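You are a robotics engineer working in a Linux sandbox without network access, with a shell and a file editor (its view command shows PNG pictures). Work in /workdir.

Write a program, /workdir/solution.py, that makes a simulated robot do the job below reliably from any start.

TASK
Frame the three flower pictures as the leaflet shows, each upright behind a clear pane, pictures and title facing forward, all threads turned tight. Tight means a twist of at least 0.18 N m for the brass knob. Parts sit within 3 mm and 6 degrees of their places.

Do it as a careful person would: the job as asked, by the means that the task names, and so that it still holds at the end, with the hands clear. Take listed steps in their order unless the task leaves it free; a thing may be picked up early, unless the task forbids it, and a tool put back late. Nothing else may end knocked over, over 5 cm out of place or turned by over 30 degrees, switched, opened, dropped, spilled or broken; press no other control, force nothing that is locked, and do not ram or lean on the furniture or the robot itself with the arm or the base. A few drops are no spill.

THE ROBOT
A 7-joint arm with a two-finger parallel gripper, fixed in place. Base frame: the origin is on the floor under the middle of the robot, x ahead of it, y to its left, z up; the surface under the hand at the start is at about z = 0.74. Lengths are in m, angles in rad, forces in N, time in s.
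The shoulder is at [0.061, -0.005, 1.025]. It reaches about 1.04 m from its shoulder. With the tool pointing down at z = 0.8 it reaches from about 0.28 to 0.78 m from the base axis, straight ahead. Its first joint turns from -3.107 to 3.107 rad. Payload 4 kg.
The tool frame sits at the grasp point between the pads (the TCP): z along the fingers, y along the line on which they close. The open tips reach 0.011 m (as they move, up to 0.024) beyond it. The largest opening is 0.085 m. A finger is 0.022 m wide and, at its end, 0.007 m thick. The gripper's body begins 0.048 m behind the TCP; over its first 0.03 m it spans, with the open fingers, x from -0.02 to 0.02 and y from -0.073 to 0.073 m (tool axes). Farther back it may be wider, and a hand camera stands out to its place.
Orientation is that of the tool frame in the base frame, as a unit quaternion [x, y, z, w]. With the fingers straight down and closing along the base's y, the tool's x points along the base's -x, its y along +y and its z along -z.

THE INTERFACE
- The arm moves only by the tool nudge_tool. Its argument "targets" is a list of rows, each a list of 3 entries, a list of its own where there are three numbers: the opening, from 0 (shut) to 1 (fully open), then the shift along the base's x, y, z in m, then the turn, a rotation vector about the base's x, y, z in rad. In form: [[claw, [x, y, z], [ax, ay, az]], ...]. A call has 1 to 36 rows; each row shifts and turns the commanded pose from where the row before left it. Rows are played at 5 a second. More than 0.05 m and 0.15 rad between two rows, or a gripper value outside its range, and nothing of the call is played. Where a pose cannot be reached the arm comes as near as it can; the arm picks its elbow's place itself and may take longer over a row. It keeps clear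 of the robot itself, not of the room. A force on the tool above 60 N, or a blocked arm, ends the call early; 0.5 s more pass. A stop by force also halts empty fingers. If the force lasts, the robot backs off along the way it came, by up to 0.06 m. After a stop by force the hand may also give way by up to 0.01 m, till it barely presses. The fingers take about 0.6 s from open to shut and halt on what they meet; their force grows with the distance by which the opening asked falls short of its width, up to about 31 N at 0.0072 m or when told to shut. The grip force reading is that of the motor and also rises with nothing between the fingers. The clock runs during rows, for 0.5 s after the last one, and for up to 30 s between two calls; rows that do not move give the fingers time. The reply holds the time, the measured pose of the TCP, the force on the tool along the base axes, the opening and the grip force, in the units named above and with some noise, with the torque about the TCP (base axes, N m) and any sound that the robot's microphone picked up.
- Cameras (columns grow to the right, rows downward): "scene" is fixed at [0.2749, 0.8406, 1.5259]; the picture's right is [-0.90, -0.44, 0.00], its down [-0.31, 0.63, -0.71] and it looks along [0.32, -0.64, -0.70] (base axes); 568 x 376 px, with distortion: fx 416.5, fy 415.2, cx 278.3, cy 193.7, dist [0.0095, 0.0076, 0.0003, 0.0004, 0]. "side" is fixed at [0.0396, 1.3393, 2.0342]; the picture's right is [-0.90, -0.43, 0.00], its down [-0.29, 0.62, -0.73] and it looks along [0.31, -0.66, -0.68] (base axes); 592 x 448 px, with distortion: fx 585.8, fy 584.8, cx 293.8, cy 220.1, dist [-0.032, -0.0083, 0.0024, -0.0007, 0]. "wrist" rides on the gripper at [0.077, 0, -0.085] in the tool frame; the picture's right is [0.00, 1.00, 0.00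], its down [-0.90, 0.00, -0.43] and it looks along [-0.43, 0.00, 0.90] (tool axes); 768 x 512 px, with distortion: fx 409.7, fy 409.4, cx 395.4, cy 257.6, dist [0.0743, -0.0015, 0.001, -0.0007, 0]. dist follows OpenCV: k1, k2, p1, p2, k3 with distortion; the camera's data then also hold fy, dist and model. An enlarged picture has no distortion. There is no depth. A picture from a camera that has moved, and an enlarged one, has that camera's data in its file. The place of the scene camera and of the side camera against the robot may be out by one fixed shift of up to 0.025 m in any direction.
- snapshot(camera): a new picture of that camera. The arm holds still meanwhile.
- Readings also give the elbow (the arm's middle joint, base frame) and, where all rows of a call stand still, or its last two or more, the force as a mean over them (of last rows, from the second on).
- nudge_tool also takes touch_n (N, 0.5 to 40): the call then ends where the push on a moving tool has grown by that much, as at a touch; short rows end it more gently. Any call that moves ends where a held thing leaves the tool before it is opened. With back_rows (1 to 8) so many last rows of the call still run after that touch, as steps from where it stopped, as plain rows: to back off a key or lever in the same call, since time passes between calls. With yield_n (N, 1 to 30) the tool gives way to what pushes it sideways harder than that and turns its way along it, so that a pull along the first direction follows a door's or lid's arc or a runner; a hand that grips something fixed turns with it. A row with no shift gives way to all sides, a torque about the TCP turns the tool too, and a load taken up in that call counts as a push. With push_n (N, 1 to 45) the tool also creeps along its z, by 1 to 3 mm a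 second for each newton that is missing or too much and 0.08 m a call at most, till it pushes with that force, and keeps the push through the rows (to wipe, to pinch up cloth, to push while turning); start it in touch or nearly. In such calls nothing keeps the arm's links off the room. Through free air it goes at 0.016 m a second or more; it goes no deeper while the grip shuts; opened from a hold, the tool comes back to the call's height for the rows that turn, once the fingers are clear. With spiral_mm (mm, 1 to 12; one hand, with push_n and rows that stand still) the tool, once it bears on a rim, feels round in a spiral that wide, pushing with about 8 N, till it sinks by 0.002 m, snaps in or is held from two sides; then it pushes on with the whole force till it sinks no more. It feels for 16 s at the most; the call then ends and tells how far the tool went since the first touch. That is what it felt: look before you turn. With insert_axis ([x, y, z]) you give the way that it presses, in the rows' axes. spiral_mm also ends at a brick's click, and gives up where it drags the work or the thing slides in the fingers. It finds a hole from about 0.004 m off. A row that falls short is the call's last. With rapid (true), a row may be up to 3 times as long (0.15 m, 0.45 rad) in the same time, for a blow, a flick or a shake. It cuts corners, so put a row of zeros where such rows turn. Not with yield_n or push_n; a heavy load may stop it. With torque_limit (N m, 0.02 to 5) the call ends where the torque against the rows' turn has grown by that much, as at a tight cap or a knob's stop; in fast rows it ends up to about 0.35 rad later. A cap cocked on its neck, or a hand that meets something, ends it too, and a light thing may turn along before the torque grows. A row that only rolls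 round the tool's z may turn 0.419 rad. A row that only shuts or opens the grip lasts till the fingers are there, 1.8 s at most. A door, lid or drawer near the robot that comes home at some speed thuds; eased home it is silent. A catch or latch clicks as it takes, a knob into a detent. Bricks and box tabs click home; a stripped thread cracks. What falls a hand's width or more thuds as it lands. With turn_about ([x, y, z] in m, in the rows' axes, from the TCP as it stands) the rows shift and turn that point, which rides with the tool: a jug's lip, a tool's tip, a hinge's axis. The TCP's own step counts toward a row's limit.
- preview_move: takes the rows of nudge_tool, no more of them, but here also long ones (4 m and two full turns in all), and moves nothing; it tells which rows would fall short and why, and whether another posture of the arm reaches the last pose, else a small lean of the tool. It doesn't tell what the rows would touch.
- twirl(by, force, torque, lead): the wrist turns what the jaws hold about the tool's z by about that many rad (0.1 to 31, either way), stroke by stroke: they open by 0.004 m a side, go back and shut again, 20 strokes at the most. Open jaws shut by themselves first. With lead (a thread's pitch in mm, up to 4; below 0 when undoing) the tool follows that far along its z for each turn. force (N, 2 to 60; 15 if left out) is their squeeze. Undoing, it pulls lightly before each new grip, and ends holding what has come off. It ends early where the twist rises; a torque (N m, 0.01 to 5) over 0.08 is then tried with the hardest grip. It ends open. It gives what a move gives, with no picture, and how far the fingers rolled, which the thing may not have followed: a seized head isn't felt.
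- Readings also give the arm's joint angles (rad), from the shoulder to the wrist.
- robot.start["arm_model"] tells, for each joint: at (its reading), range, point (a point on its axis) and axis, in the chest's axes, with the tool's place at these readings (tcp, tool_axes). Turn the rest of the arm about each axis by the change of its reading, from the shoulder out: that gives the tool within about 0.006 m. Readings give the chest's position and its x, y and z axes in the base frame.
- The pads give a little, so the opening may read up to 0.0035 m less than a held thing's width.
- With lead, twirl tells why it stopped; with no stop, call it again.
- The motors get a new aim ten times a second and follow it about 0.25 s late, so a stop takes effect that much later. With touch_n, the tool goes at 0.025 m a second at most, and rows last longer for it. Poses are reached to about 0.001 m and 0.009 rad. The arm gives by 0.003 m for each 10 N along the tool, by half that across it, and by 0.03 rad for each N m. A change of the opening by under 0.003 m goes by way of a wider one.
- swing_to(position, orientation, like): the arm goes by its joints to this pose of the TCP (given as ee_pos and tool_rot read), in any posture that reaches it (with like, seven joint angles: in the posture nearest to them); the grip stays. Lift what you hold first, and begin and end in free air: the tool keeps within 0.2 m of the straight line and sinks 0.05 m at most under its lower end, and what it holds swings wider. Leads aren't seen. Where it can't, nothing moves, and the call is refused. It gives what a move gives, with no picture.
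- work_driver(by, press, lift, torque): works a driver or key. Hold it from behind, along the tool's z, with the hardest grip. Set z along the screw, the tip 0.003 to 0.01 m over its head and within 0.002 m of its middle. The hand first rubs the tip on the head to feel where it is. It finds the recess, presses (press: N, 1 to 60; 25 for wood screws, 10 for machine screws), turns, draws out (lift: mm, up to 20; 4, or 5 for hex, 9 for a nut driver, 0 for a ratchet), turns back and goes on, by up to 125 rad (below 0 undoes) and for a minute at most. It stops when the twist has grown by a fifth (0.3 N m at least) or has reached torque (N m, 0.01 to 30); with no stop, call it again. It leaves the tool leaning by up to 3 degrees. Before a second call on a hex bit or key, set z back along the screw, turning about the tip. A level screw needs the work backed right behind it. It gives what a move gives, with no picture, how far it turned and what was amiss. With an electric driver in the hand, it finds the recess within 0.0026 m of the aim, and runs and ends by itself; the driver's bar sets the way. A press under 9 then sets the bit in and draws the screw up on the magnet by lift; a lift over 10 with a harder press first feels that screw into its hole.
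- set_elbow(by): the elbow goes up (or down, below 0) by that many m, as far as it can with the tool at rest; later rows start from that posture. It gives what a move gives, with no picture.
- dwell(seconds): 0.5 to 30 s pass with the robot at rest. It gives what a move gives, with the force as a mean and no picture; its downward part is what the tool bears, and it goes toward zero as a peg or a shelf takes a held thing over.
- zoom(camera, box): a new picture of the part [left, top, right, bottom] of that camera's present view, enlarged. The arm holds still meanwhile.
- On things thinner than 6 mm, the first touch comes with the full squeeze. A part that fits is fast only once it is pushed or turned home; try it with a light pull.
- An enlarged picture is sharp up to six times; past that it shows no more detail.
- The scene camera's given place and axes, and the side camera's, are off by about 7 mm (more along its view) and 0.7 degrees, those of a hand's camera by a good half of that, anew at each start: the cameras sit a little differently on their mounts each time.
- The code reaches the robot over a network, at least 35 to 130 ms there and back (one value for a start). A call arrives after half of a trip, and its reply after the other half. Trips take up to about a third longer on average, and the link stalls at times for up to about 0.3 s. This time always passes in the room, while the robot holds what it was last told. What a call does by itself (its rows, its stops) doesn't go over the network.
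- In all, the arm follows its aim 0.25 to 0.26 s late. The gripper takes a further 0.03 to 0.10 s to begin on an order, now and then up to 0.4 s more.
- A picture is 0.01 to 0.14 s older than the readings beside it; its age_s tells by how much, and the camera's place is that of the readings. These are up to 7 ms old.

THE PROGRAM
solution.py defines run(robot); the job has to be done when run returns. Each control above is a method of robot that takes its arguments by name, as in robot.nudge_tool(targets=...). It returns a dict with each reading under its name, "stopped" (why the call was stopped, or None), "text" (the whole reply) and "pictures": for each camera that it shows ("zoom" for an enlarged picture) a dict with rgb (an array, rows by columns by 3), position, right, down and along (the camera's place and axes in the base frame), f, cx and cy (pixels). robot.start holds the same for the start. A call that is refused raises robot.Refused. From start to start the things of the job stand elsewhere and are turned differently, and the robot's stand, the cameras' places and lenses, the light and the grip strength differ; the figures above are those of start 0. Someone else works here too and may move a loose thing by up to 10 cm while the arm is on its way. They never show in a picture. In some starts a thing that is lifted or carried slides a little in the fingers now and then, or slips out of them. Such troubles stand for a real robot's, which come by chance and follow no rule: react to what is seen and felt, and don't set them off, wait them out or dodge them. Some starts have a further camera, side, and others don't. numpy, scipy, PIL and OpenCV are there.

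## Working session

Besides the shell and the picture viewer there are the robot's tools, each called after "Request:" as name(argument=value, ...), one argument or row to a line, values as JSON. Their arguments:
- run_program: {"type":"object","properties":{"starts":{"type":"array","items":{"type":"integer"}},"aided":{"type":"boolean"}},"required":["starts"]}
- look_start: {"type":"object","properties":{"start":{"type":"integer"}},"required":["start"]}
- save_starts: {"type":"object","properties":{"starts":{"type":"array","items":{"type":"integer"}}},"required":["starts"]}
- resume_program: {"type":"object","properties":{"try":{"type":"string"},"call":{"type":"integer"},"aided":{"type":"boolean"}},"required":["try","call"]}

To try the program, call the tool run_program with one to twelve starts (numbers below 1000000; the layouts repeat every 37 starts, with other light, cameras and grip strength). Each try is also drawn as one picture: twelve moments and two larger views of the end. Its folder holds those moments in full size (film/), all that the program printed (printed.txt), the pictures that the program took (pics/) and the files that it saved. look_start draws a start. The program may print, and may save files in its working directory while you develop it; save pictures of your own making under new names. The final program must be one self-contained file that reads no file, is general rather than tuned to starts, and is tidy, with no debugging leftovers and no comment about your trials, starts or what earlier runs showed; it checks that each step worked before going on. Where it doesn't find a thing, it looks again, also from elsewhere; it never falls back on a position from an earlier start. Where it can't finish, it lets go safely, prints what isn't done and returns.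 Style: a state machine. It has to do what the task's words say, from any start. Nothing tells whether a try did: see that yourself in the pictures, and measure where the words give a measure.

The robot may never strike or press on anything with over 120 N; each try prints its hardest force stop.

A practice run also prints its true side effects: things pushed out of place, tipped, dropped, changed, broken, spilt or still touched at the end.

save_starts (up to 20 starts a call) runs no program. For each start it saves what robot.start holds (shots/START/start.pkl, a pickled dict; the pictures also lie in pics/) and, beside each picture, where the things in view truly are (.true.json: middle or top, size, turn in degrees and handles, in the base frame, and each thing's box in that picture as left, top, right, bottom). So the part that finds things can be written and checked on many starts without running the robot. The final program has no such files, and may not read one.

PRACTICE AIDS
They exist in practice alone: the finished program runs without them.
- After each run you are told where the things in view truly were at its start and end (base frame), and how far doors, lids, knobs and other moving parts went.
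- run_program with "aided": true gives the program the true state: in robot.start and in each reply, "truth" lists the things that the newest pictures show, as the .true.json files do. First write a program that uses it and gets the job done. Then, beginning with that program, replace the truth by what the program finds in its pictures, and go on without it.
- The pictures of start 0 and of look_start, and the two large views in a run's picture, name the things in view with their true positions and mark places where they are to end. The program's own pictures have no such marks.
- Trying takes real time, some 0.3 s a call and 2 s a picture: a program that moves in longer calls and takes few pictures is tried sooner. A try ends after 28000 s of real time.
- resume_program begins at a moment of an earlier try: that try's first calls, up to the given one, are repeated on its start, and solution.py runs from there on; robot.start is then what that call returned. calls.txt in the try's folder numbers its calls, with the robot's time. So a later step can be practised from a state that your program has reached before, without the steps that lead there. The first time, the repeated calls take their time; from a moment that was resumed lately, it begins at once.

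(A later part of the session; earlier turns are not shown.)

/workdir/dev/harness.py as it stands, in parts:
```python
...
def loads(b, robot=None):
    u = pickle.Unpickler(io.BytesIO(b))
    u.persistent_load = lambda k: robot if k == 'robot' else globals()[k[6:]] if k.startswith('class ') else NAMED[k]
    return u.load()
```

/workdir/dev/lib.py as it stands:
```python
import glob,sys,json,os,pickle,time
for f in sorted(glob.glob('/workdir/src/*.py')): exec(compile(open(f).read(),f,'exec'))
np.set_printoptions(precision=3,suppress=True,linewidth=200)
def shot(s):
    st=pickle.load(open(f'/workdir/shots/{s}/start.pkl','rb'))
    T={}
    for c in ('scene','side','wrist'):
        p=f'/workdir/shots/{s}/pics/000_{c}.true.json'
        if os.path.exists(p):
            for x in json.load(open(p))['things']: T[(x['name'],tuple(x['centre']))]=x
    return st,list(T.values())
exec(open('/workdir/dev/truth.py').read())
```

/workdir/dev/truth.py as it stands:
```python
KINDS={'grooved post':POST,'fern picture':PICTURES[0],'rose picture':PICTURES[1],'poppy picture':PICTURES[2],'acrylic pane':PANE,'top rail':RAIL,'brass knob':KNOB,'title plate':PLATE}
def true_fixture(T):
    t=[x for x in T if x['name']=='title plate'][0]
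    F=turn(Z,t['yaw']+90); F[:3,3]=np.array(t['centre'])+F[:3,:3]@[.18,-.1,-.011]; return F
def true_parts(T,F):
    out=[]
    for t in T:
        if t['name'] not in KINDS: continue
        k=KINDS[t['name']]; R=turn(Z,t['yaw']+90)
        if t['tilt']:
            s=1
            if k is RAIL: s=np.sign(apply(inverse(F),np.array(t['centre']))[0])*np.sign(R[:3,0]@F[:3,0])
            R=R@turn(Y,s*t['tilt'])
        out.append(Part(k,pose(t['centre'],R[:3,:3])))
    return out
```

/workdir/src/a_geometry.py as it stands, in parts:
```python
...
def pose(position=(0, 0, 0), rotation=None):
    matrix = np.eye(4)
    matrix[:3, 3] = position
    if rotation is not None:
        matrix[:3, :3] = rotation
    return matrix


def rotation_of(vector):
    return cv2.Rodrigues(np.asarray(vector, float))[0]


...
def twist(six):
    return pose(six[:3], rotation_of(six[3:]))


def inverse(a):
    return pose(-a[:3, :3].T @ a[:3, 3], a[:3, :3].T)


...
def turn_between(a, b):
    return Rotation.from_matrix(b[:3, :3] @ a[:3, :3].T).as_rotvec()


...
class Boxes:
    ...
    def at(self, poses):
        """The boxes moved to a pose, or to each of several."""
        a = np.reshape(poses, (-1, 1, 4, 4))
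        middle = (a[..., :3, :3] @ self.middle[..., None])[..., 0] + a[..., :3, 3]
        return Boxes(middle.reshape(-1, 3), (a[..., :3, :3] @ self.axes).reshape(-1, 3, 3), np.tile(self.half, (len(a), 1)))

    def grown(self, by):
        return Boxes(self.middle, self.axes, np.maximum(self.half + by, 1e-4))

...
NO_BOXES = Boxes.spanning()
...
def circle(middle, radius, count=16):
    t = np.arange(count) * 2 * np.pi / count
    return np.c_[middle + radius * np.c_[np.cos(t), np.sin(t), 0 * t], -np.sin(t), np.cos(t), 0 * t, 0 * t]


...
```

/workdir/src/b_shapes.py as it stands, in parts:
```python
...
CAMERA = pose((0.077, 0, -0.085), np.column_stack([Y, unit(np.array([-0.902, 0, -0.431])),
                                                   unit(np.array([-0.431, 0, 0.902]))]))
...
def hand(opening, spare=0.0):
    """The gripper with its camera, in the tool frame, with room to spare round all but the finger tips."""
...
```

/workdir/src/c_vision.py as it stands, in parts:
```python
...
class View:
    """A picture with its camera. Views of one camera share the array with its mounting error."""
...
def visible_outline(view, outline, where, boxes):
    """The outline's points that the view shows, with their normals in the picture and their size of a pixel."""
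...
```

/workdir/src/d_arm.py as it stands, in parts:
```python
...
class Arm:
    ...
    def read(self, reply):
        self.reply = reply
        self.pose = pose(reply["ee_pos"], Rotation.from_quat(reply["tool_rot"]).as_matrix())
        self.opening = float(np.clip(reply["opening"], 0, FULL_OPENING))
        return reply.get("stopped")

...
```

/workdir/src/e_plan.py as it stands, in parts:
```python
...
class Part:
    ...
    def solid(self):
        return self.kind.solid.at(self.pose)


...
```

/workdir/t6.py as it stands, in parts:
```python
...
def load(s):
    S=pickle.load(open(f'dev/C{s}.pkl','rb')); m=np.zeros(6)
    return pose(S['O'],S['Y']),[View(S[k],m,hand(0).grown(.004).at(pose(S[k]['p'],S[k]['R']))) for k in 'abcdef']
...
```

```bash
cd /workdir && head -66 runs/007_start0/printed.txt | cut -c1-200; ls runs/007_start0/pics | grep png | tr '\n' ' '; ls -l --time-style=full-iso runs/007_start0/ solution.py
```

```text
#0 t0 == survey [0.173, 0.527, 0.766, 1.443, -0.368, 1.319, -2.524]
#15 t19 fixture 0.924 0.883 [-0.4 -1.8 0.3 | -0 -0 -0] mount [ 5.377 -2.942  1.44   2.844 -5.206 -3.255]
#15 t19 == choose [0.602, 0.881, 0.246, 0.778, -0.038, 1.408, -1.059]
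#15 t19 plan post [-0.153 -0.203  0.014] to [0.    0.144 0.077] tilt 70 cost 0.400 fall 0.000
#15 t19 == approach [0.602, 0.881, 0.246, 0.778, -0.038, 1.408, -1.059]
#18 t24 seen 0.956 [-0.7 -1.3 -0.0 | -0 -0 -1]
#18 t24 == grasp [0.117, 0.951, 0.038, 1.03, -0.068, 1.503, -0.075]
#23 t30 at grasp [0.9 -0.8 1.7 | 4 1 1] [1.3, -0.2, 0.4]
#24 t31 gripped 0.022 30.500 [0.8 -0.8 1.5 | -3 5 4] [-1.0, -1.2, 0.3]
#25 t31 held first 0.966 [-0.9 0.8 -0.3 | 0 -4 -0] 0.022
#26 t33 == carry [0.133, 0.948, 0.038, 1.18, -0.065, 1.356, -0.084]
#29 t38 held hover 0.912 [0.0 0.8 -0.7 | 0 2 -1] 0.022
#29 t38 == put [1.557, 0.981, 1.133, 1.595, 0.719, 0.209, -1.737]
#33 t44 entry False [-0.1 -0.4 129.6 | 4 0 2] [1.0, 0.5, 1.7] [0.05, 0.11, -0.02]
#34 t49 down False [-0.2 0.5 7.5 | -6 0 -0] [2.7, 1.5, 0.4] [0.0, -0.01, 0.06]
#35 t51 seat False [0.4 0.3 -1.3 | -6 0 2] [1.9, 2.8, 2.5] [-0.03, 0.01, 0.04]
#36 t53 let go time: 52.6 | ee_pos: [0.6495, 0.417, 0.8755] | tool_rot: [0.819, -0.002, 0.574, -0.001] | wrist_force: [-0.8, -0.3, -0.3] | mean force: [0.25, 0.33, 0.19] | torque: [0.04, -0.01, 0.03] 
#38 t54 put 0.924 [0.3 -0.2 -0.3 | -1 -3 -1]
#38 t54 == choose [1.737, 1.33, 1.248, 1.775, 0.492, 0.033, -1.897]
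#38 t54 plan post [-0.153 -0.368  0.014] to [0.    0.048 0.077] tilt 75 cost 1.100 fall 0.000
#38 t54 == approach [1.737, 1.33, 1.248, 1.775, 0.492, 0.033, -1.897]
#41 t61 seen 0.953 [-0.5 -1.3 -0.0 | -0 -0 -3]
#41 t61 == grasp [-0.185, 0.749, -0.005, 1.442, 0.052, 1.206, 0.157]
#46 t67 at grasp [-1.7 -0.0 -0.3 | -1 1 -5] [0.5, 0.3, -0.1]
#47 t68 gripped 0.022 31.300 [-1.7 0.1 -0.2 | -1 1 -5] [1.6, 0.9, 0.5]
#48 t68 held first 0.865 [-0.1 0.8 -0.1 | -0 3 -2] 0.022
#49 t69 == carry [-0.19, 0.773, -0.002, 1.546, 0.058, 1.077, 0.157]
#52 t76 held hover 0.828 [0.6 1.2 -1.2 | 1 -1 1] 0.022
#52 t76 == put [1.614, 1.585, 1.452, 1.937, 0.422, -0.353, -1.99]
#56 t81 entry False [-0.1 1.6 59.6 | 6 -2 -2] [2.5, 0.9, 0.9] [0.06, -0.14, 0.05]
#57 t84 down False [0.1 1.6 6.1 | 1 1 5] [2.8, 1.7, 0.4] [0.11, -0.07, 0.03]
#58 t86 seat False [0.0 1.4 -0.8 | 1 -2 2] [1.3, 3.4, 4.0] [0.12, -0.07, 0.06]
#59 t87 let go time: 87.3 | ee_pos: [0.6467, 0.3224, 0.8115] | tool_rot: [0.792, 0.002, 0.61, 0.001] | wrist_force: [0.6, 0.2, 0.2] | mean force: [0.07, 0.07, 0.3] | torque: [-0.03, -0.03, 0.05] | ope
#61 t89 put 0.970 [-1.6 -0.7 0.2 | -2 2 -23]
#61 t89 == choose [1.789, 1.73, 1.353, 2.033, 0.265, -0.297, -2.012]
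#61 t89 plan post [-0.153 -0.258  0.014] to [ 0.    -0.048  0.077] tilt 80 cost 1.200 fall 0.000
#61 t89 == approach [1.789, 1.73, 1.353, 2.033, 0.265, -0.297, -2.012]
#64 t94 seen 0.953 [-0.9 -1.4 -0.0 | -0 -0 -1]
#64 t94 == grasp [-0.11, 0.801, -0.248, 1.337, 0.169, 1.199, -0.157]
#69 t100 at grasp [0.5 1.2 2.0 | 6 4 0] [0.4, 0.4, 0.3]
#70 t102 gripped 0.022 30.700 [0.2 1.3 0.9 | 6 4 0] [-0.1, -0.2, 0.7]
#71 t102 held first 0.626 [-1.1 1.1 2.0 | 0 19 -3] 0.022
#72 t103 == carry [-0.112, 0.829, -0.232, 1.431, 0.176, 1.075, -0.161]
#75 t108 held hover 0.409 [0.6 -0.2 -0.1 | -0 5 0] 0.022
#75 t108 == put [1.494, 1.456, 1.445, 2.18, 0.093, -0.668, -1.524]
#79 t114 entry False [-0.6 1.2 60.2 | -0 -4 3] [-0.7, -0.1, 0.2] [0.06, -0.01, 0.01]
#80 t116 down False [-0.8 2.1 8.8 | -5 -6 2] [1.2, 3.5, 1.0] [0.15, -0.05, 0.04]
#81 t119 seat True [0.6 1.7 -1.1 | 1 3 -2] [-1.3, 3.2, 0.1] [0.04, 0.07, 0.02]
#82 t120 let go time: 120.1 | ee_pos: [0.6487, 0.2232, 0.8733] | tool_rot: [0.765, 0.002, 0.643, -0.003] | wrist_force: [1.0, 1.1, 0.6] | mean force: [-0.26, 0.81, -0.12] | torque: [0.01, 0.02, 0.01] 
#84 t122 put 0.932 [1.0 -0.0 -0.5 | -2 -3 2]
#84 t122 == choose [1.653, 1.651, 1.319, 2.318, -0.113, -0.689, -1.581]
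#84 t122 plan post [-0.153 -0.313  0.014] to [-0.104 -0.339  0.057] tilt 80 cost 1.500 fall 0.000
#84 t122 == approach [1.653, 1.651, 1.319, 2.318, -0.113, -0.689, -1.581]
#87 t128 seen 0.958 [-1.2 -1.5 -0.0 | -0 -0 -0]
#87 t128 == grasp [-0.176, 0.794, -0.194, 1.34, 0.152, 1.194, -0.042]
#91 t133 at grasp [0.7 0.9 0.6 | -4 -6 2] [0.2, -1.3, -0.7]
#92 t134 gripped 0.022 31.100 [0.7 1.1 0.1 | -4 -8 2] [0.2, 0.8, -0.4]
#93 t134 held first 0.828 [-2.8 1.4 1.9 | 0 -17 -3] 0.022
#94 t136 == carry [-0.176, 0.826, -0.178, 1.419, 0.161, 1.089, -0.045]
#97 t141 held hover 0.789 [-1.7 1.5 1.0 | 1 -11 -2] 0.022
#97 t141 == put [-1.604, 1.71, -1.237, 2.213, 0.257, -0.133, 1.604]
#101 t146 seat False [-0.1 0.8 -1.6 | -4 -8 -2] [-0.2, -1.8, 1.9] [-0.15, -0.04, -0.01]
#102 t147 let go time: 147.1 | ee_pos: [0.5462, -0.0733, 0.8533] | tool_rot: [0.741, 0.195, 0.621, -0.166] | wrist_force: [-0.5, 0.5, -0.3] | mean force: [0.16, -0.27, 0.18] | torque: [0.01, 0.0, 0.02
#104 t148 put 0.964 [-0.1 -1.3 -0.6 | -2 -0 -2]
#104 t148 == choose [-1.833, 1.717, -1.213, 2.257, 0.307, 0.035, 1.611]
#104 t148 plan post [-0.104 -0.339  0.057] to [ 0.    -0.144  0.077] tilt 55 cost 0.000 fall 0.000
000_scene.png 000_side.png 000_wrist.png 004_wrist.png 007_wrist.png 011_wrist.png 014_wrist.png 018_wrist.png 021_wrist.png 030_wrist.png 035_wrist.png 046_wrist.png 051_wrist.png 059_wrist.png 064_wrist.png 075_wrist.png 079_wrist.png 087_wrist.png 092_wrist.png 102_wrist.png 106_wrist.png 113_wrist.png 118_wrist.png 125_wrist.png 129_wrist.png 137_wrist.png 143_wrist.png 148_wrist.png -rw-r--r-- 1 agent agent 48206 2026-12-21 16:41:54.778769566 +0000 solution.py

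runs/007_start0/:
total 4892
-rw-r--r-- 1 agent agent    2649 1970-01-01 00:00:00.000000000 +0000 calls.txt
-rw-r--r-- 1 agent agent 3228410 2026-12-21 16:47:17.974916608 +0000 dev.pkl
drwxr-xr-x 2 agent agent    4096 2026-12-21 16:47:54.610918143 +0000 film
-rw-r--r-- 1 agent agent 1704005 1970-01-01 00:00:00.000000000 +0000 film.png
drwxr-xr-x 2 agent agent    4096 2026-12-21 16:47:17.932671754 +0000 pics
-rw-r--r-- 1 agent agent    7173 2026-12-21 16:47:17.966916607 +0000 printed.txt
-rw-r--r-- 1 agent agent   48206 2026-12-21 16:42:57.210374498 +0000 solution.py
```

View /workdir/runs/007_start0/film.png

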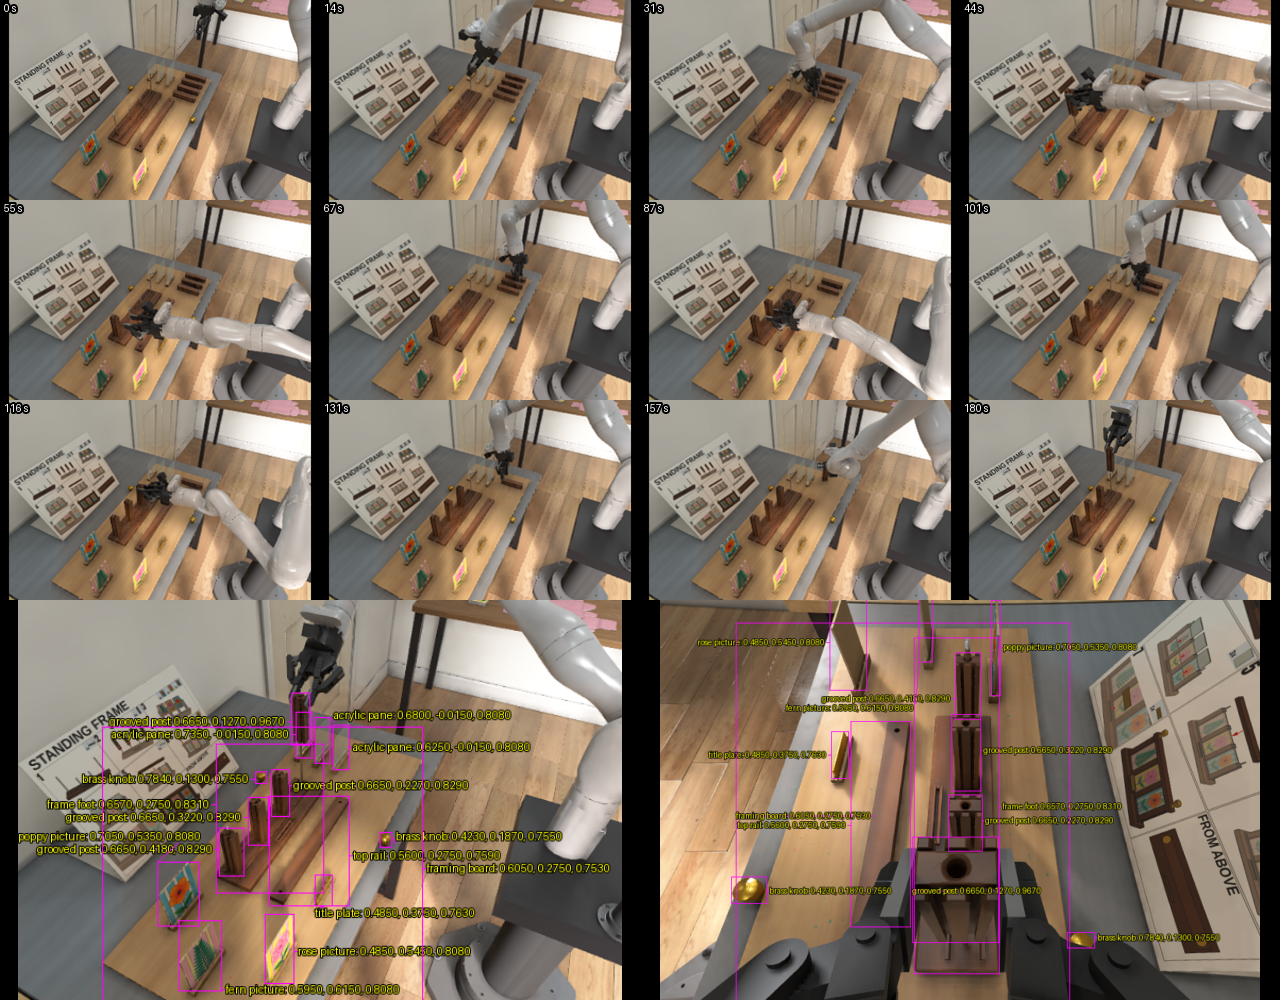

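```bash
cd /workdir && cat >> dev/lib.py <<'E'
exec(open('/workdir/dev/harness.py').read())
def runlog(run):
    d=pickle.load(open(f'/workdir/runs/{run}/dev.pkl','rb')); return d
def tool_of(r): return pose(r['ee_pos'],Rotation.from_quat(r['tool_rot']).as_matrix())
def runviews(run,mount,cam='wrist'):
    """call number -> View"""
    d=runlog(run); fs=sorted(f for f in glob.glob(f'/workdir/runs/{run}/pics/*_{cam}.json') if not os.path.basename(f).startswith('000'))
    calls=[c for c in d['log'] if (c[1]=='snapshot' and c[2]['camera']==cam) or (cam=='zoom' and c[1]=='zoom')]; out={}
    for f,c in zip(fs[len(fs)-len(calls):],calls):
        j=json.load(open(f)); j['rgb']=cv2.imread(f[:-4]+'png')[...,::-1].copy(); t=tool_of(c[3])
        out[c[0]]=View(j,mount,hand(float(np.clip(c[3]['opening'],0,.085))).grown(.002).at(t),t); out[c[0]].reply=c[3]
    return out
def state(run,n):
    s=runlog(run)['saved']; k=max(k for k in s if k<=n); return loads(s[k][1])
def draw(v,sh,F,sc=1,others=NO_BOXES,im=None,col=(0,255,0)):
    if im is None: im=cv2.resize(v.rgb,None,fx=sc,fy=sc,interpolation=cv2.INTER_CUBIC)
    for u in visible_outline(v,sh.outline,F,others+sh.solid.grown(-.0004).at(F))[1]: cv2.circle(im,tuple(np.round(((u+.5)*sc-.5)*16).astype(int)),14,col,-1,cv2.LINE_AA,4)
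    return im
def save(im,f='/workdir/pics/m.png'): cv2.imwrite(f,np.ascontiguousarray(im[...,::-1]))
def grid(ims,cols):
    ims=list(ims)+[np.zeros_like(ims[0])]*(-len(ims)%cols); return np.vstack([np.hstack(ims[i:i+cols]) for i in range(0,len(ims),cols)])
E
cat runs/007_start0/pics/021_wrist.json; cat > t10.py <<'E'
exec(open('dev/lib.py').read())
d=runlog('007_start0'); prev=None; cmd=None
for n,name,kw,r in d['log'][:60]:
    if name=='preview_move': continue
    t=tool_of(r)
    if name=='nudge_tool' and prev is not None:
        e=prev.copy()
        if cmd is None: cmd=prev.copy()
        for c,s,w in kw['targets']: e=pose(e[:3,3]+s,rotation_of(w)@e[:3,:3]); cmd=pose(cmd[:3,3]+s,rotation_of(w)@cmd[:3,:3])
        print(n,len(kw['targets']),kw.get('touch_n'),'move',np.round((e[:3,3]-prev[:3,3])*1e3,1),'rel err',np.round((t[:3,3]-e[:3,3])*1e3,1),np.round(turn_between(e,t)*1e3),'cum err',np.round((t[:3,3]-cmd[:3,3])*1e3,1),np.round(turn_between(cmd,t)*1e3),r['stopped'])
    elif prev is not None: print(n,name,'drift',np.round((t[:3,3]-prev[:3,3])*1e3,1))
    prev=t
E
python t10.py
```

```text
{"position": [0.6834, 0.0654, 0.9054], "right": [-0.0043, -1.0, -0.0053], "down": [-0.7046, -0.0008, 0.7096], "along": [-0.7096, 0.0067, -0.7046], "f": 409.7, "cx": 395.4, "cy": 257.6, "fy": 409.4, "dist": [0.0743, -0.0015, 0.001, -0.0007, 0], "model": "radial", "age_s": 0.022}Traceback (most recent call last):
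  File "/workdir/t10.py", line 5, in <module>
    t=tool_of(r)
  File "<string>", line 16, in tool_of
KeyError: 'ee_pos'
```

```bash
cd /workdir && python - <<'E'
exec(open('dev/lib.py').read())
d=runlog('007_start0')
for c in d['log'][:3]: print(c[0],c[1],{k:v for k,v in c[3].items() if k!='truth'})
E
```

```text
1 preview_move {'stopped': None, 'text': 'every row is in reach', 'every row is in reach': ''}
2 nudge_tool {'stopped': None, 'text': "time: 5.7\nee_pos: [0.5755, 0.0242, 1.0428]\ntool_rot: [0.977, 0.0, 0.215, 0.0]\nwrist_force: [-0.7, 0.0, -0.1]\ntorque: [-0.03, 0.02, -0.01]\nopening: 0.0218\ngrasp_force: 0.1\njoint angles: [0.113, 0.22, 0.066, 1.714, 0.009, 0.775, -0.056]\nelbow: [0.1528, 0.0036, 1.4364]\njoints allow a turn about the tool's z of: [4.014, -4.014]\nchest position: [0.0001, -0.0, 1.0248]\nchest axes: [[1.0, 0.0, 0.0], [0.0, 1.0, 0.0], [0.0, 0.0, 1.0]]", 'time': 5.7, 'ee_pos': [0.5755, 0.0242, 1.0428], 'tool_rot': [0.977, 0.0, 0.215, 0.0], 'wrist_force': [-0.7, 0.0, -0.1], 'torque': [-0.03, 0.02, -0.01], 'opening': 0.0218, 'grasp_force': 0.1, 'joint angles': [0.113, 0.22, 0.066, 1.714, 0.009, 0.775, -0.056], 'elbow': [0.1528, 0.0036, 1.4364], "joints allow a turn about the tool's z of": [4.014, -4.014], 'chest position': [0.0001, -0.0, 1.0248], 'chest axes': [[1.0, 0.0, 0.0], [0.0, 1.0, 0.0], [0.0, 0.0, 1.0]]}
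3 snapshot {'stopped': None, 'text': 'taken', 'taken': ''}
```

```bash
cd /workdir && python - <<'E'
s=open('dev/lib.py').read()
s=s.replace("""t=tool_of(c[3])
        out[c[0]]=View(j,mount,hand(float(np.clip(c[3]['opening'],0,.085))).grown(.002).at(t),t); out[c[0]].reply=c[3]""","""r=[x[3] for x in d['log'] if x[0]<c[0] and 'ee_pos' in x[3]][-1]; t=tool_of(r)
        out[c[0]]=View(j,mount,hand(float(np.clip(r['opening'],0,.085))).grown(.002).at(t),t); out[c[0]].reply=r; out[c[0]].truth=c[3].get('truth')""")
open('dev/lib.py','w').write(s)
E
cat > t10.py <<'E'
exec(open('dev/lib.py').read())
d=runlog('007_start0'); prev=None; cmd=None; V=runviews('007_start0',np.zeros(6))
st,T=shot(0); C=inverse(tool_of(st))@View(st['pictures']['wrist'],np.zeros(6)).given; print(C)
for n,name,kw,r in d['log'][:84]:
    if name=='preview_move': continue
    t=tool_of(r) if name!='snapshot' else V[n].given@inverse(C)
    if name=='nudge_tool' and prev is not None:
        e=prev.copy()
        if cmd is None: cmd=prev.copy()
        for c,s,w in kw['targets']: e=pose(e[:3,3]+s,rotation_of(w)@e[:3,:3]); cmd=pose(cmd[:3,3]+s,rotation_of(w)@cmd[:3,:3])
        print(n,len(kw['targets']),kw.get('touch_n'),'move',np.round((e[:3,3]-prev[:3,3])*1e3,1),'rel err',np.round((t[:3,3]-e[:3,3])*1e3,1),np.round(turn_between(e,t)*1e3),'cum err',np.round((t[:3,3]-cmd[:3,3])*1e3,1),np.round(turn_between(cmd,t)*1e3),r['stopped'])
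    elif prev is not None: print(n,name,'drift',np.round((t[:3,3]-prev[:3,3])*1e3,1),np.round(turn_between(prev,t)*1e3,1)); continue
    prev=t
E
python t10.py
```

```text
[[-0.001 -0.902 -0.431  0.078]
 [ 1.    -0.001 -0.001 -0.001]
 [ 0.001 -0.431  0.902 -0.085]
 [ 0.     0.     0.     1.   ]]
3 snapshot drift [-1.1 -2.6 -1. ] [-1.5 -1.7  0.4]
5 15 None move [ 39.2 137.9 -93.1] rel err [-1.8  0.5  0.4] [-1. -0.  0.] cum err [-1.8  0.5  0.4] [-1. -0.  0.] None
6 snapshot drift [ 0.4 -1.6 -0.9] [-0.5 -1.9 -2.8]
8 19 None move [-38.  112.4  92.3] rel err [ 0.5 -0.7 -0.9] [-0. -3.  0.] cum err [-1.4 -0.2 -0.5] [-0. -2.  0.] None
9 snapshot drift [-1.3 -2.7 -0.6] [-1.9 -1.8  0.5]
11 8 None move [-23.8 226.4  -2.8] rel err [ 3.9 -0.4 -1.1] [-3. -4.  1.] cum err [ 2.6 -0.6 -1.5] [-3. -6.  1.] None
12 snapshot drift [-0.8 -2.9 -0.8] [-0.3  0.2 -2.3]
14 10 None move [ 105.3 -216.4  -73.6] rel err [-2.9  3.3 -2.5] [3. 1. 1.] cum err [-0.4  2.7 -4. ] [-3. -0.  4.] None
15 snapshot drift [-2.2 -2.1 -0.4] [-2.6 -2.3 -0.6]
17 11 None move [ -73.9 -217.2 -113.1] rel err [-0.5 -3.   3.5] [ 6. -5. -3.] cum err [-0.9 -0.3 -0.5] [ 6. -7.  1.] None
18 snapshot drift [-1.8 -2.3 -0.3] [-0.5 -0.3  0.2]
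19 2 None move [-13.9   1.7 -41. ] rel err [-2.7  1.5 -2. ] [-9.  3. -2.] cum err [-3.6  1.2 -2.5] [-3. -5. -0.] None
20 2 None move [ 2.7 -1.5  2. ] rel err [ 1.3 -0.3  0.5] [-1.  5. -3.] cum err [-2.3  0.9 -1.9] [-3.  0. -3.] None
21 2 None move [-1.3  0.3 -0.5] rel err [ 1.  -0.2  0.3] [ 3. -1.  6.] cum err [-1.3  0.7 -1.6] [-0. -1.  3.] None
22 2 None move [-1.   0.2 -0.3] rel err [ 0.1 -0.8 -0.8] [ 4. -1. -2.] cum err [-1.2 -0.1 -2.3] [ 3. -2.  1.] None
23 6 6 move [-10.3   0.8 -27.4] rel err [ 0.2  0.8 -1.9] [ 4. -1. -2.] cum err [-1.   0.8 -4.2] [ 7. -4. -1.] None
24 2 None move [0. 0. 0.] rel err [0.  0.  0.2] [-8. -4. -1.] cum err [-1.   0.8 -4. ] [-1. -7. -2.] None
25 snapshot drift [-1.6 -2.7  0.1] [-1.1 -1.1  0.8]
26 4 None move [ 0.  0. 30.] rel err [0.5 0.  1.2] [0. 0. 0.] cum err [-0.5  0.8 -2.8] [-1. -7. -2.] None
28 18 None move [ 89.5 348.5 215.4] rel err [-2.2  1.8  1.4] [-4.  5.  4.] cum err [-2.7  2.5 -1.4] [-2. -3.  2.] None
29 snapshot drift [-0.6 -2.8 -0.8] [-1.6 -1.9 -0.7]
30 2 None move [ 2.2 -1.8 -8.4] rel err [ 1.  -1.1 -0.3] [ 0. -3. -6.] cum err [-1.7  1.4 -1.7] [-2. -5. -4.] None
31 2 None move [-1.   1.1  0.3] rel err [-0.3 -0.5 -0.5] [ 0. -3.  4.] cum err [-2.   0.8 -2.2] [-2. -8.  1.] None
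32 2 None move [0.3 0.5 0.5] rel err [2.  0.3 0.2] [ 1.  5. -0.] cum err [-0.   1.1 -2. ] [-1. -3.  1.] None
33 7 6 move [ -2.   -0.3 -13.2] rel err [-0.1 -0.3 -0.4] [4. 0. 2.] cum err [-0.1  0.8 -2.4] [ 4. -3.  3.] None
34 25 10 move [   0.1    0.3 -122.6] rel err [-0.2  0.5  0.5] [-6.  0. -0.] cum err [-0.3  1.2 -1.8] [-3. -3.  2.] None
35 8 5 move [  0.2  -0.5 -10.5] rel err [0.4 0.3 1.7] [-6.  0.  2.] cum err [ 0.   1.5 -0.1] [-8. -3.  5.] None
36 2 None move [0. 0. 0.] rel err [-0.5 -1.3 -0.8] [7. 4. 0.] cum err [-0.5  0.2 -0.9] [-1.  1.  5.] None
37 4 None move [-65.8   0.   23.9] rel err [ 1.1 -0.2 -1.5] [ 1.  0. -2.] cum err [ 0.6 -0.1 -2.4] [0. 1. 3.] None
38 snapshot drift [-0.4 -2.6 -0.8] [-1.9 -2.  -0. ]
40 25 None move [ -70.1 -511.8  -47.2] rel err [-0.6 -1.4  0.2] [ 0. -1.  2.] cum err [ 0.  -1.5 -2.3] [3. 0. 2.] None
41 snapshot drift [-1.5 -2.7 -0.3] [-0.8 -2.  -0.2]
42 2 None move [-10.3   0.1 -38.8] rel err [0.2 0.3 0.8] [ 0. -1.  5.] cum err [ 0.2 -1.2 -1.5] [ 4. -1.  7.] None
43 2 None move [-0.2 -0.3 -0.8] rel err [-0.   0.1  0. ] [ 1. -1. -6.] cum err [ 0.2 -1.1 -1.4] [ 5. -2.  1.] None
44 2 None move [ 0.  -0.1 -0. ] rel err [-0.   0.1  0. ] [ 1. -1. -6.] cum err [ 0.2 -1.1 -1.4] [ 6. -3. -5.] None
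45 2 None move [ 0.  -0.1 -0. ] rel err [-0.   0.4 -1.1] [ 0. -1.  5.] cum err [ 0.1 -0.7 -2.5] [ 6. -4.  0.] None
46 6 6 move [ -7.7  -0.4 -27.9] rel err [-1.6  0.1  0.7] [ 0. -1.  5.] cum err [-1.4 -0.6 -1.8] [ 6. -5.  5.] None
47 2 None move [0. 0. 0.] rel err [ 0.  -0.1 -0.1] [0. 0. 0.] cum err [-1.4 -0.7 -1.9] [ 6. -5.  5.] None
48 snapshot drift [-1.5 -2.5  0. ] [-1.6 -1.7 -0.3]
49 4 None move [ 0.  0. 30.] rel err [ 0.8 -0.9 -0.7] [0. 0. 0.] cum err [-0.6 -1.6 -2.6] [ 6. -5.  5.] None
51 28 None move [151.6 418.4  79.3] rel err [-0.2 -1.6  0.3] [ 3.  1. -1.] cum err [-0.8 -3.2 -2.4] [-1. -5.  5.] None
52 snapshot drift [-0.7 -3.1 -0.6] [-1.6 -1.1 -3. ]
53 2 None move [ 0.2  1.6 -7.3] rel err [ 0.2 -0.3  0.8] [ 3.  1. -1.] cum err [-0.6 -3.5 -1.6] [ 2. -4.  4.] None
54 2 None move [-0.2  0.3 -0.8] rel err [-0.8  1.2 -0.2] [-4. -4. -2.] cum err [-1.4 -2.2 -1.8] [-2. -8.  2.] None
55 2 None move [ 0.8 -1.2  0.2] rel err [ 0.8  0.7 -0. ] [ 0.  8. -1.] cum err [-0.6 -1.5 -1.9] [-2. -0.  1.] None
56 7 6 move [ -0.8  -0.7 -13. ] rel err [-0.2  1.3 -0.1] [ 6. -2. -2.] cum err [-0.8 -0.2 -2. ] [ 4. -3. -1.] None
57 11 10 move [  0.2  -1.3 -52.9] rel err [-0.1  1.4 -0.8] [1. 1. 5.] cum err [-0.9  1.3 -2.8] [ 5. -2.  4.] None
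58 7 5 move [ 0.1 -1.4 -9.2] rel err [-0.2  1.3  2.2] [ 1. -2.  2.] cum err [-1.1  2.6 -0.6] [ 6. -4.  5.] None
59 2 None move [0. 0. 0.] rel err [ 0.  -0.1  0. ] [0. 0. 0.] cum err [-1.1  2.5 -0.6] [ 6. -4.  5.] None
60 4 None move [-67.7  -0.1  17.9] rel err [-0.7 -4.3 -1.3] [-8.  1. -6.] cum err [-1.8 -1.9 -1.9] [-2. -3. -1.] None
61 snapshot drift [-0.7 -2.8 -0.6] [-2.3 -0.9 -2. ]
63 19 None move [  -9.1 -303.    24.3] rel err [0.9 1.1 0.5] [ 6. -0. -1.] cum err [-0.9 -0.8 -1.4] [ 5. -3.  2.] None
64 snapshot drift [-1.7 -2.6 -0.4] [-2.  -1.5  0.2]
65 2 None move [ -8.8  -2.6 -39.9] rel err [-0.4  2.1  0.5] [-6. -0.  2.] cum err [-1.4  1.3 -0.9] [-1. -4.  3.] None
66 2 None move [ 0.4 -2.1 -0.5] rel err [-0.5 -0.3 -0.4] [0. 6. 1.] cum err [-1.9  1.  -1.3] [-1.  2.  5.] None
67 2 None move [0.5 0.3 0.4] rel err [ 0.6  0.1 -0.4] [ 6. -4.  1.] cum err [-1.4  1.1 -1.7] [ 5. -2.  5.] None
68 2 None move [-0.6 -0.1  0.4] rel err [-0.3 -0.2  1. ] [-6. -0. -0.] cum err [-1.7  0.8 -0.7] [-1. -2.  5.] None
69 7 6 move [ -4.9   0.2 -30.5] rel err [ 0.2 -1.2 -2.1] [ 6. -4. -1.] cum err [-1.6 -0.4 -2.8] [ 5. -7.  4.] None
70 2 None move [0. 0. 0.] rel err [-0.1 -0.1  1.1] [0. 0. 0.] cum err [-1.7 -0.5 -1.7] [ 5. -7.  4.] None
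71 snapshot drift [-1.4 -2.4 -0.3] [-1.8  0.5  0.4]
72 4 None move [ 0.  0. 30.] rel err [0.9 0.8 0.2] [0. 0. 0.] cum err [-0.8  0.3 -1.5] [ 5. -7.  4.] None
74 21 None move [ 91.  210.9 141.8] rel err [ 0.6 -0.2 -1.3] [ 2.  7. -3.] cum err [-0.1  0.1 -2.7] [-2.  0.  2.] None
75 snapshot drift [-0.3 -2.7 -0.4] [-2.3 -2.2 -3.9]
76 2 None move [-0.6  0.2 -5.7] rel err [-0.1 -1.   1.4] [-3. -6.  3.] cum err [-0.2 -0.9 -1.3] [-5. -6.  5.] None
77 2 None move [ 0.1  1.  -1.4] rel err [ 0.7 -0.3 -0.8] [ 6. -2. -5.] cum err [ 0.5 -1.2 -2.1] [ 1. -7. -0.] None
78 2 None move [-0.7  0.3  0.8] rel err [-0.7 -0.2  0.4] [2. 8. 2.] cum err [-0.2 -1.4 -1.6] [3. 1. 2.] None
79 7 6 move [  0.7   0.2 -13.4] rel err [-0.6  1.2  0.2] [-0. -4.  3.] cum err [-0.7 -0.2 -1.4] [ 3. -3.  5.] None
80 11 10 move [  0.6  -1.2 -53.2] rel err [-0.8  2.1  1.8] [-5. -6.  2.] cum err [-1.5  1.9  0.5] [-2. -9.  7.] None
81 9 5 move [  0.8  -2.1 -11.8] rel err [0.6 1.7 1.9] [ 1.  3. -2.] cum err [-0.9  3.6  2.4] [-1. -6.  5.] stopped in row 9: the force on the tool changed by as much as was asked; the commanded pose now lies on the row's line, as far along as the tool got
82 2 None move [0. 0. 0.] rel err [ 0.  -2.4 -0.1] [ 0. -0.  3.] cum err [-0.9  1.2  2.3] [-1. -6.  8.] None
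83 4 None move [-69.   -0.5  12. ] rel err [-0.1 -1.8 -0.3] [-0.  0. -3.] cum err [-1.1 -0.6  2. ] [-1. -6.  5.] None
84 snapshot drift [-0.  -2.6 -0.5] [-1.3 -1.1  0. ]
```

```bash
cd /workdir && cat > t10.py <<'E'
exec(open('dev/lib.py').read())
run='007_start0'; J=state(run,15); V=runviews(run,J['arm'].mount)
for n,v in V.items():
    t=v.given@inverse(CAMERA); print(n,np.round((t[:3,3]-v.tool[:3,3])*1e3,1),np.round(turn_between(v.tool,t)*1e3,1))
save(grid([cv2.resize(V[n].rgb,None,fx=.62,fy=.62,interpolation=cv2.INTER_AREA) for n in (18,25,29,38,52,75,97,107,119)],3))
E
python t10.py
```

```text
3 [-0.5 -1.1 -0.8] [-0.3 -1.9 -0.5]
6 [-0.9 -0.7 -0.5] [ 0.1 -0.5 -3.2]
9 [-0.7 -1.3 -0.5] [-0.7 -2.  -0.3]
12 [-0.6 -1.3 -0.6] [ 0.9  0.2 -3.1]
15 [-0.9 -1.3 -0.4] [-2.  -3.1 -1.7]
18 [-1.2 -0.9 -0.6] [-0.3 -0.6 -1.3]
25 [-1.1 -1.2 -0.2] [-0.9 -1.3 -0.6]
29 [-0.3 -1.4 -0.3] [-0.2 -2.2 -0.5]
38 [-0.  -1.1 -0.3] [-0.4 -2.3  0.2]
41 [-1.  -1.2 -0.6] [-0.5 -2.3 -1.7]
48 [-0.9 -1.1 -0.3] [-1.3 -1.9 -1.8]
52 [-0.4 -1.6 -0. ] [-0.1 -1.3 -2.7]
61 [-0.4 -1.3 -0. ] [-0.9 -1.2 -1.6]
64 [-1.1 -1.1 -0.6] [-1.6 -1.7 -1.2]
71 [-0.8 -1.  -0.5] [-1.4  0.3 -1.1]
75 [-0.1 -1.3  0.2] [-0.9 -2.4 -3.4]
84 [ 0.2 -1.1  0.1] [ 0.1 -1.3  0.5]
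87 [-0.9 -1.1 -0.8] [-2.2 -1.6 -2.2]
93 [-1.1 -0.7 -0.3] [-0.8 -2.6 -0.6]
97 [-0.2 -0.9 -0.4] [-0.1 -0.9 -2.6]
104 [-0.5 -0.8  0. ] [-0.4 -0.8 -1.1]
107 [-0.7 -1.6 -0.6] [-0.7 -1.3 -0.4]
114 [-0.5 -1.3 -0.4] [-1.3 -1.5 -0.7]
119 [-0.9 -0.7 -0.6] [-0.3 -0.   1.1]
124 [-0.6 -1.  -0.4] [ 1.5 -0.8 -1.6]
```

View /workdir/pics/m.png

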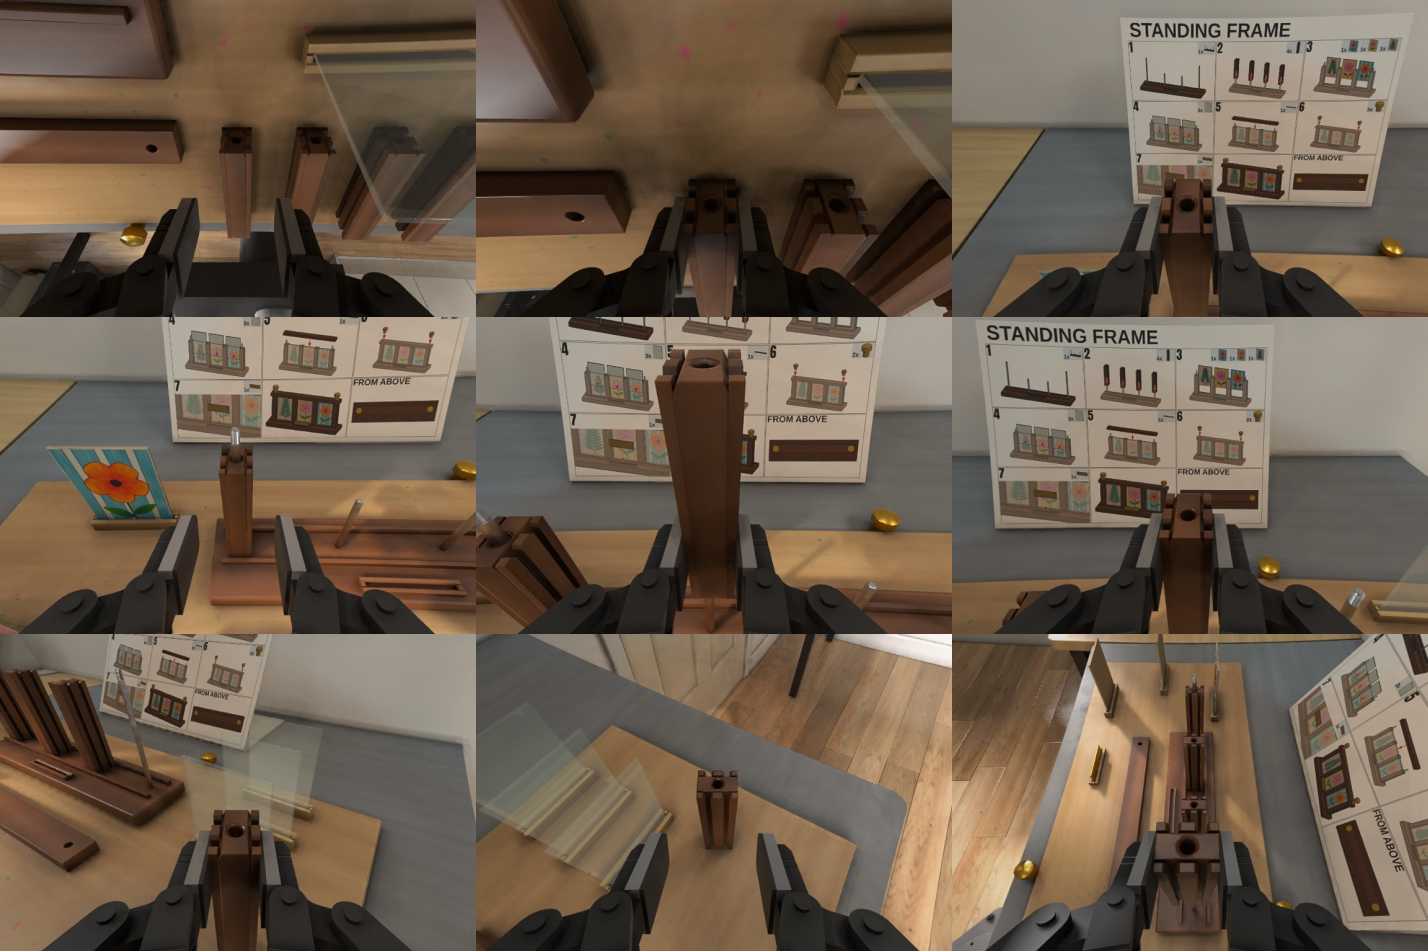

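```bash
cd /workdir && cat > t10.py <<'E'
exec(open('dev/lib.py').read())
from scipy.optimize import least_squares
def study(pairs):
    mid=pose(np.mean([t[:3,3] for t,g in pairs],0))
    def res(x,full=False):
        W=mid@twist(x[:6])@inverse(mid); C=CAMERA@twist(x[6:])
        r=np.array([np.r_[(g[:3,3]-(W@t@C)[:3,3])*1e3,turn_between(W@t@C,g)*1e3] for t,g in pairs])
        return r if full else np.r_[(r*[5,5,5,1,1,1]).ravel(),x*100]
    x=least_squares(res,np.zeros(12),x_scale=1e-3).x
    print(x*1e3,'rms',res(x,True).std(0))
V=runviews('007_start0',np.zeros(6)); study([(v.tool,v.given) for v in V.values()])
for s in (1,3,5,16):
    S=pickle.load(open(f'dev/C{s}.pkl','rb')); study([(pose(S[k]['p'],S[k]['R']),View(S[k],np.zeros(6)).given) for k in 'abcdef'])
for s in range(8):
    st,T=shot(s); t=View(st['pictures']['wrist'],np.zeros(6)).given@inverse(CAMERA); print(s,(t[:3,3]-st['ee_pos'])*1e3,turn_between(tool_of(st),t)*1e3,st['tool_rot'])
E
python t10.py; python - <<'E'
import pickle
for T,F,m in pickle.load(open('/workdir/dev/fit1.pkl','rb')): print(((F[:3,3]-T[:3,3])*1e3).round(1))
E
```

```text
[-0.784 -1.1    0.08  -0.099 -0.587 -0.39   0.039 -0.056  0.575  0.97   0.387  0.834] rms [0.174 0.191 0.206 0.645 0.817 1.159]
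[-0.877 -0.389  0.088 -0.286 -1.319  0.725  0.015 -0.182  0.559 -0.111  0.335  0.451] rms [0.097 0.145 0.196 0.491 0.985 1.152]
[ 0.035  0.963 -0.443  0.439 -1.169 -0.531  0.181 -0.247 -0.001  0.722 -0.031  0.553] rms [0.118 0.121 0.107 0.677 0.926 0.794]
[ 1.18   1.102  0.218 -0.041 -0.541 -0.908  0.034 -0.076  0.608  0.147  0.144  0.632] rms [0.057 0.124 0.151 0.409 0.409 0.644]
[ 0.197  1.032 -0.169 -0.574 -0.77  -0.371  0.217 -0.075  0.37   0.87  -0.164  0.546] rms [0.089 0.139 0.22  0.446 0.772 0.412]
0 [-0.622 -1.461 -0.12 ] [-0.697  0.263 -1.315] [0.0, 1.0, 0.0, 0.0]
1 [-0.782 -0.628 -0.362] [-0.305  0.891  0.895] [0.0, 1.0, -0.001, 0.0]
2 [-0.963 -0.055 -0.644] [-1.127  0.667  0.529] [0.0, 1.0, 0.0, 0.0]
3 [ 0.234  0.754 -0.468] [ 0.967 -0.408 -0.315] [0.0, 1.0, 0.0, 0.0]
4 [ 1.379  0.208 -0.318] [-0.198 -0.989 -0.94 ] [0.0, 1.0, 0.0, 0.0]
5 [ 1.089  0.678 -0.317] [-1.488  2.173 -0.879] [0.0, 1.0, 0.001, 0.001]
6 [ 0.307  1.844 -0.499] [-0.94  -0.053  2.07 ] [0.0, 1.0, 0.001, 0.0]
7 [ 0.571  0.697 -0.332] [-2.01   1.145 -0.408] [0.0, 1.0, 0.0, 0.001]
[-0.8 -0.2 -1.6]
[ 0.4  0.9 -0.5]
[ 1.3  1.  -0.2]
[ 0.5  1.2 -0.4]
```

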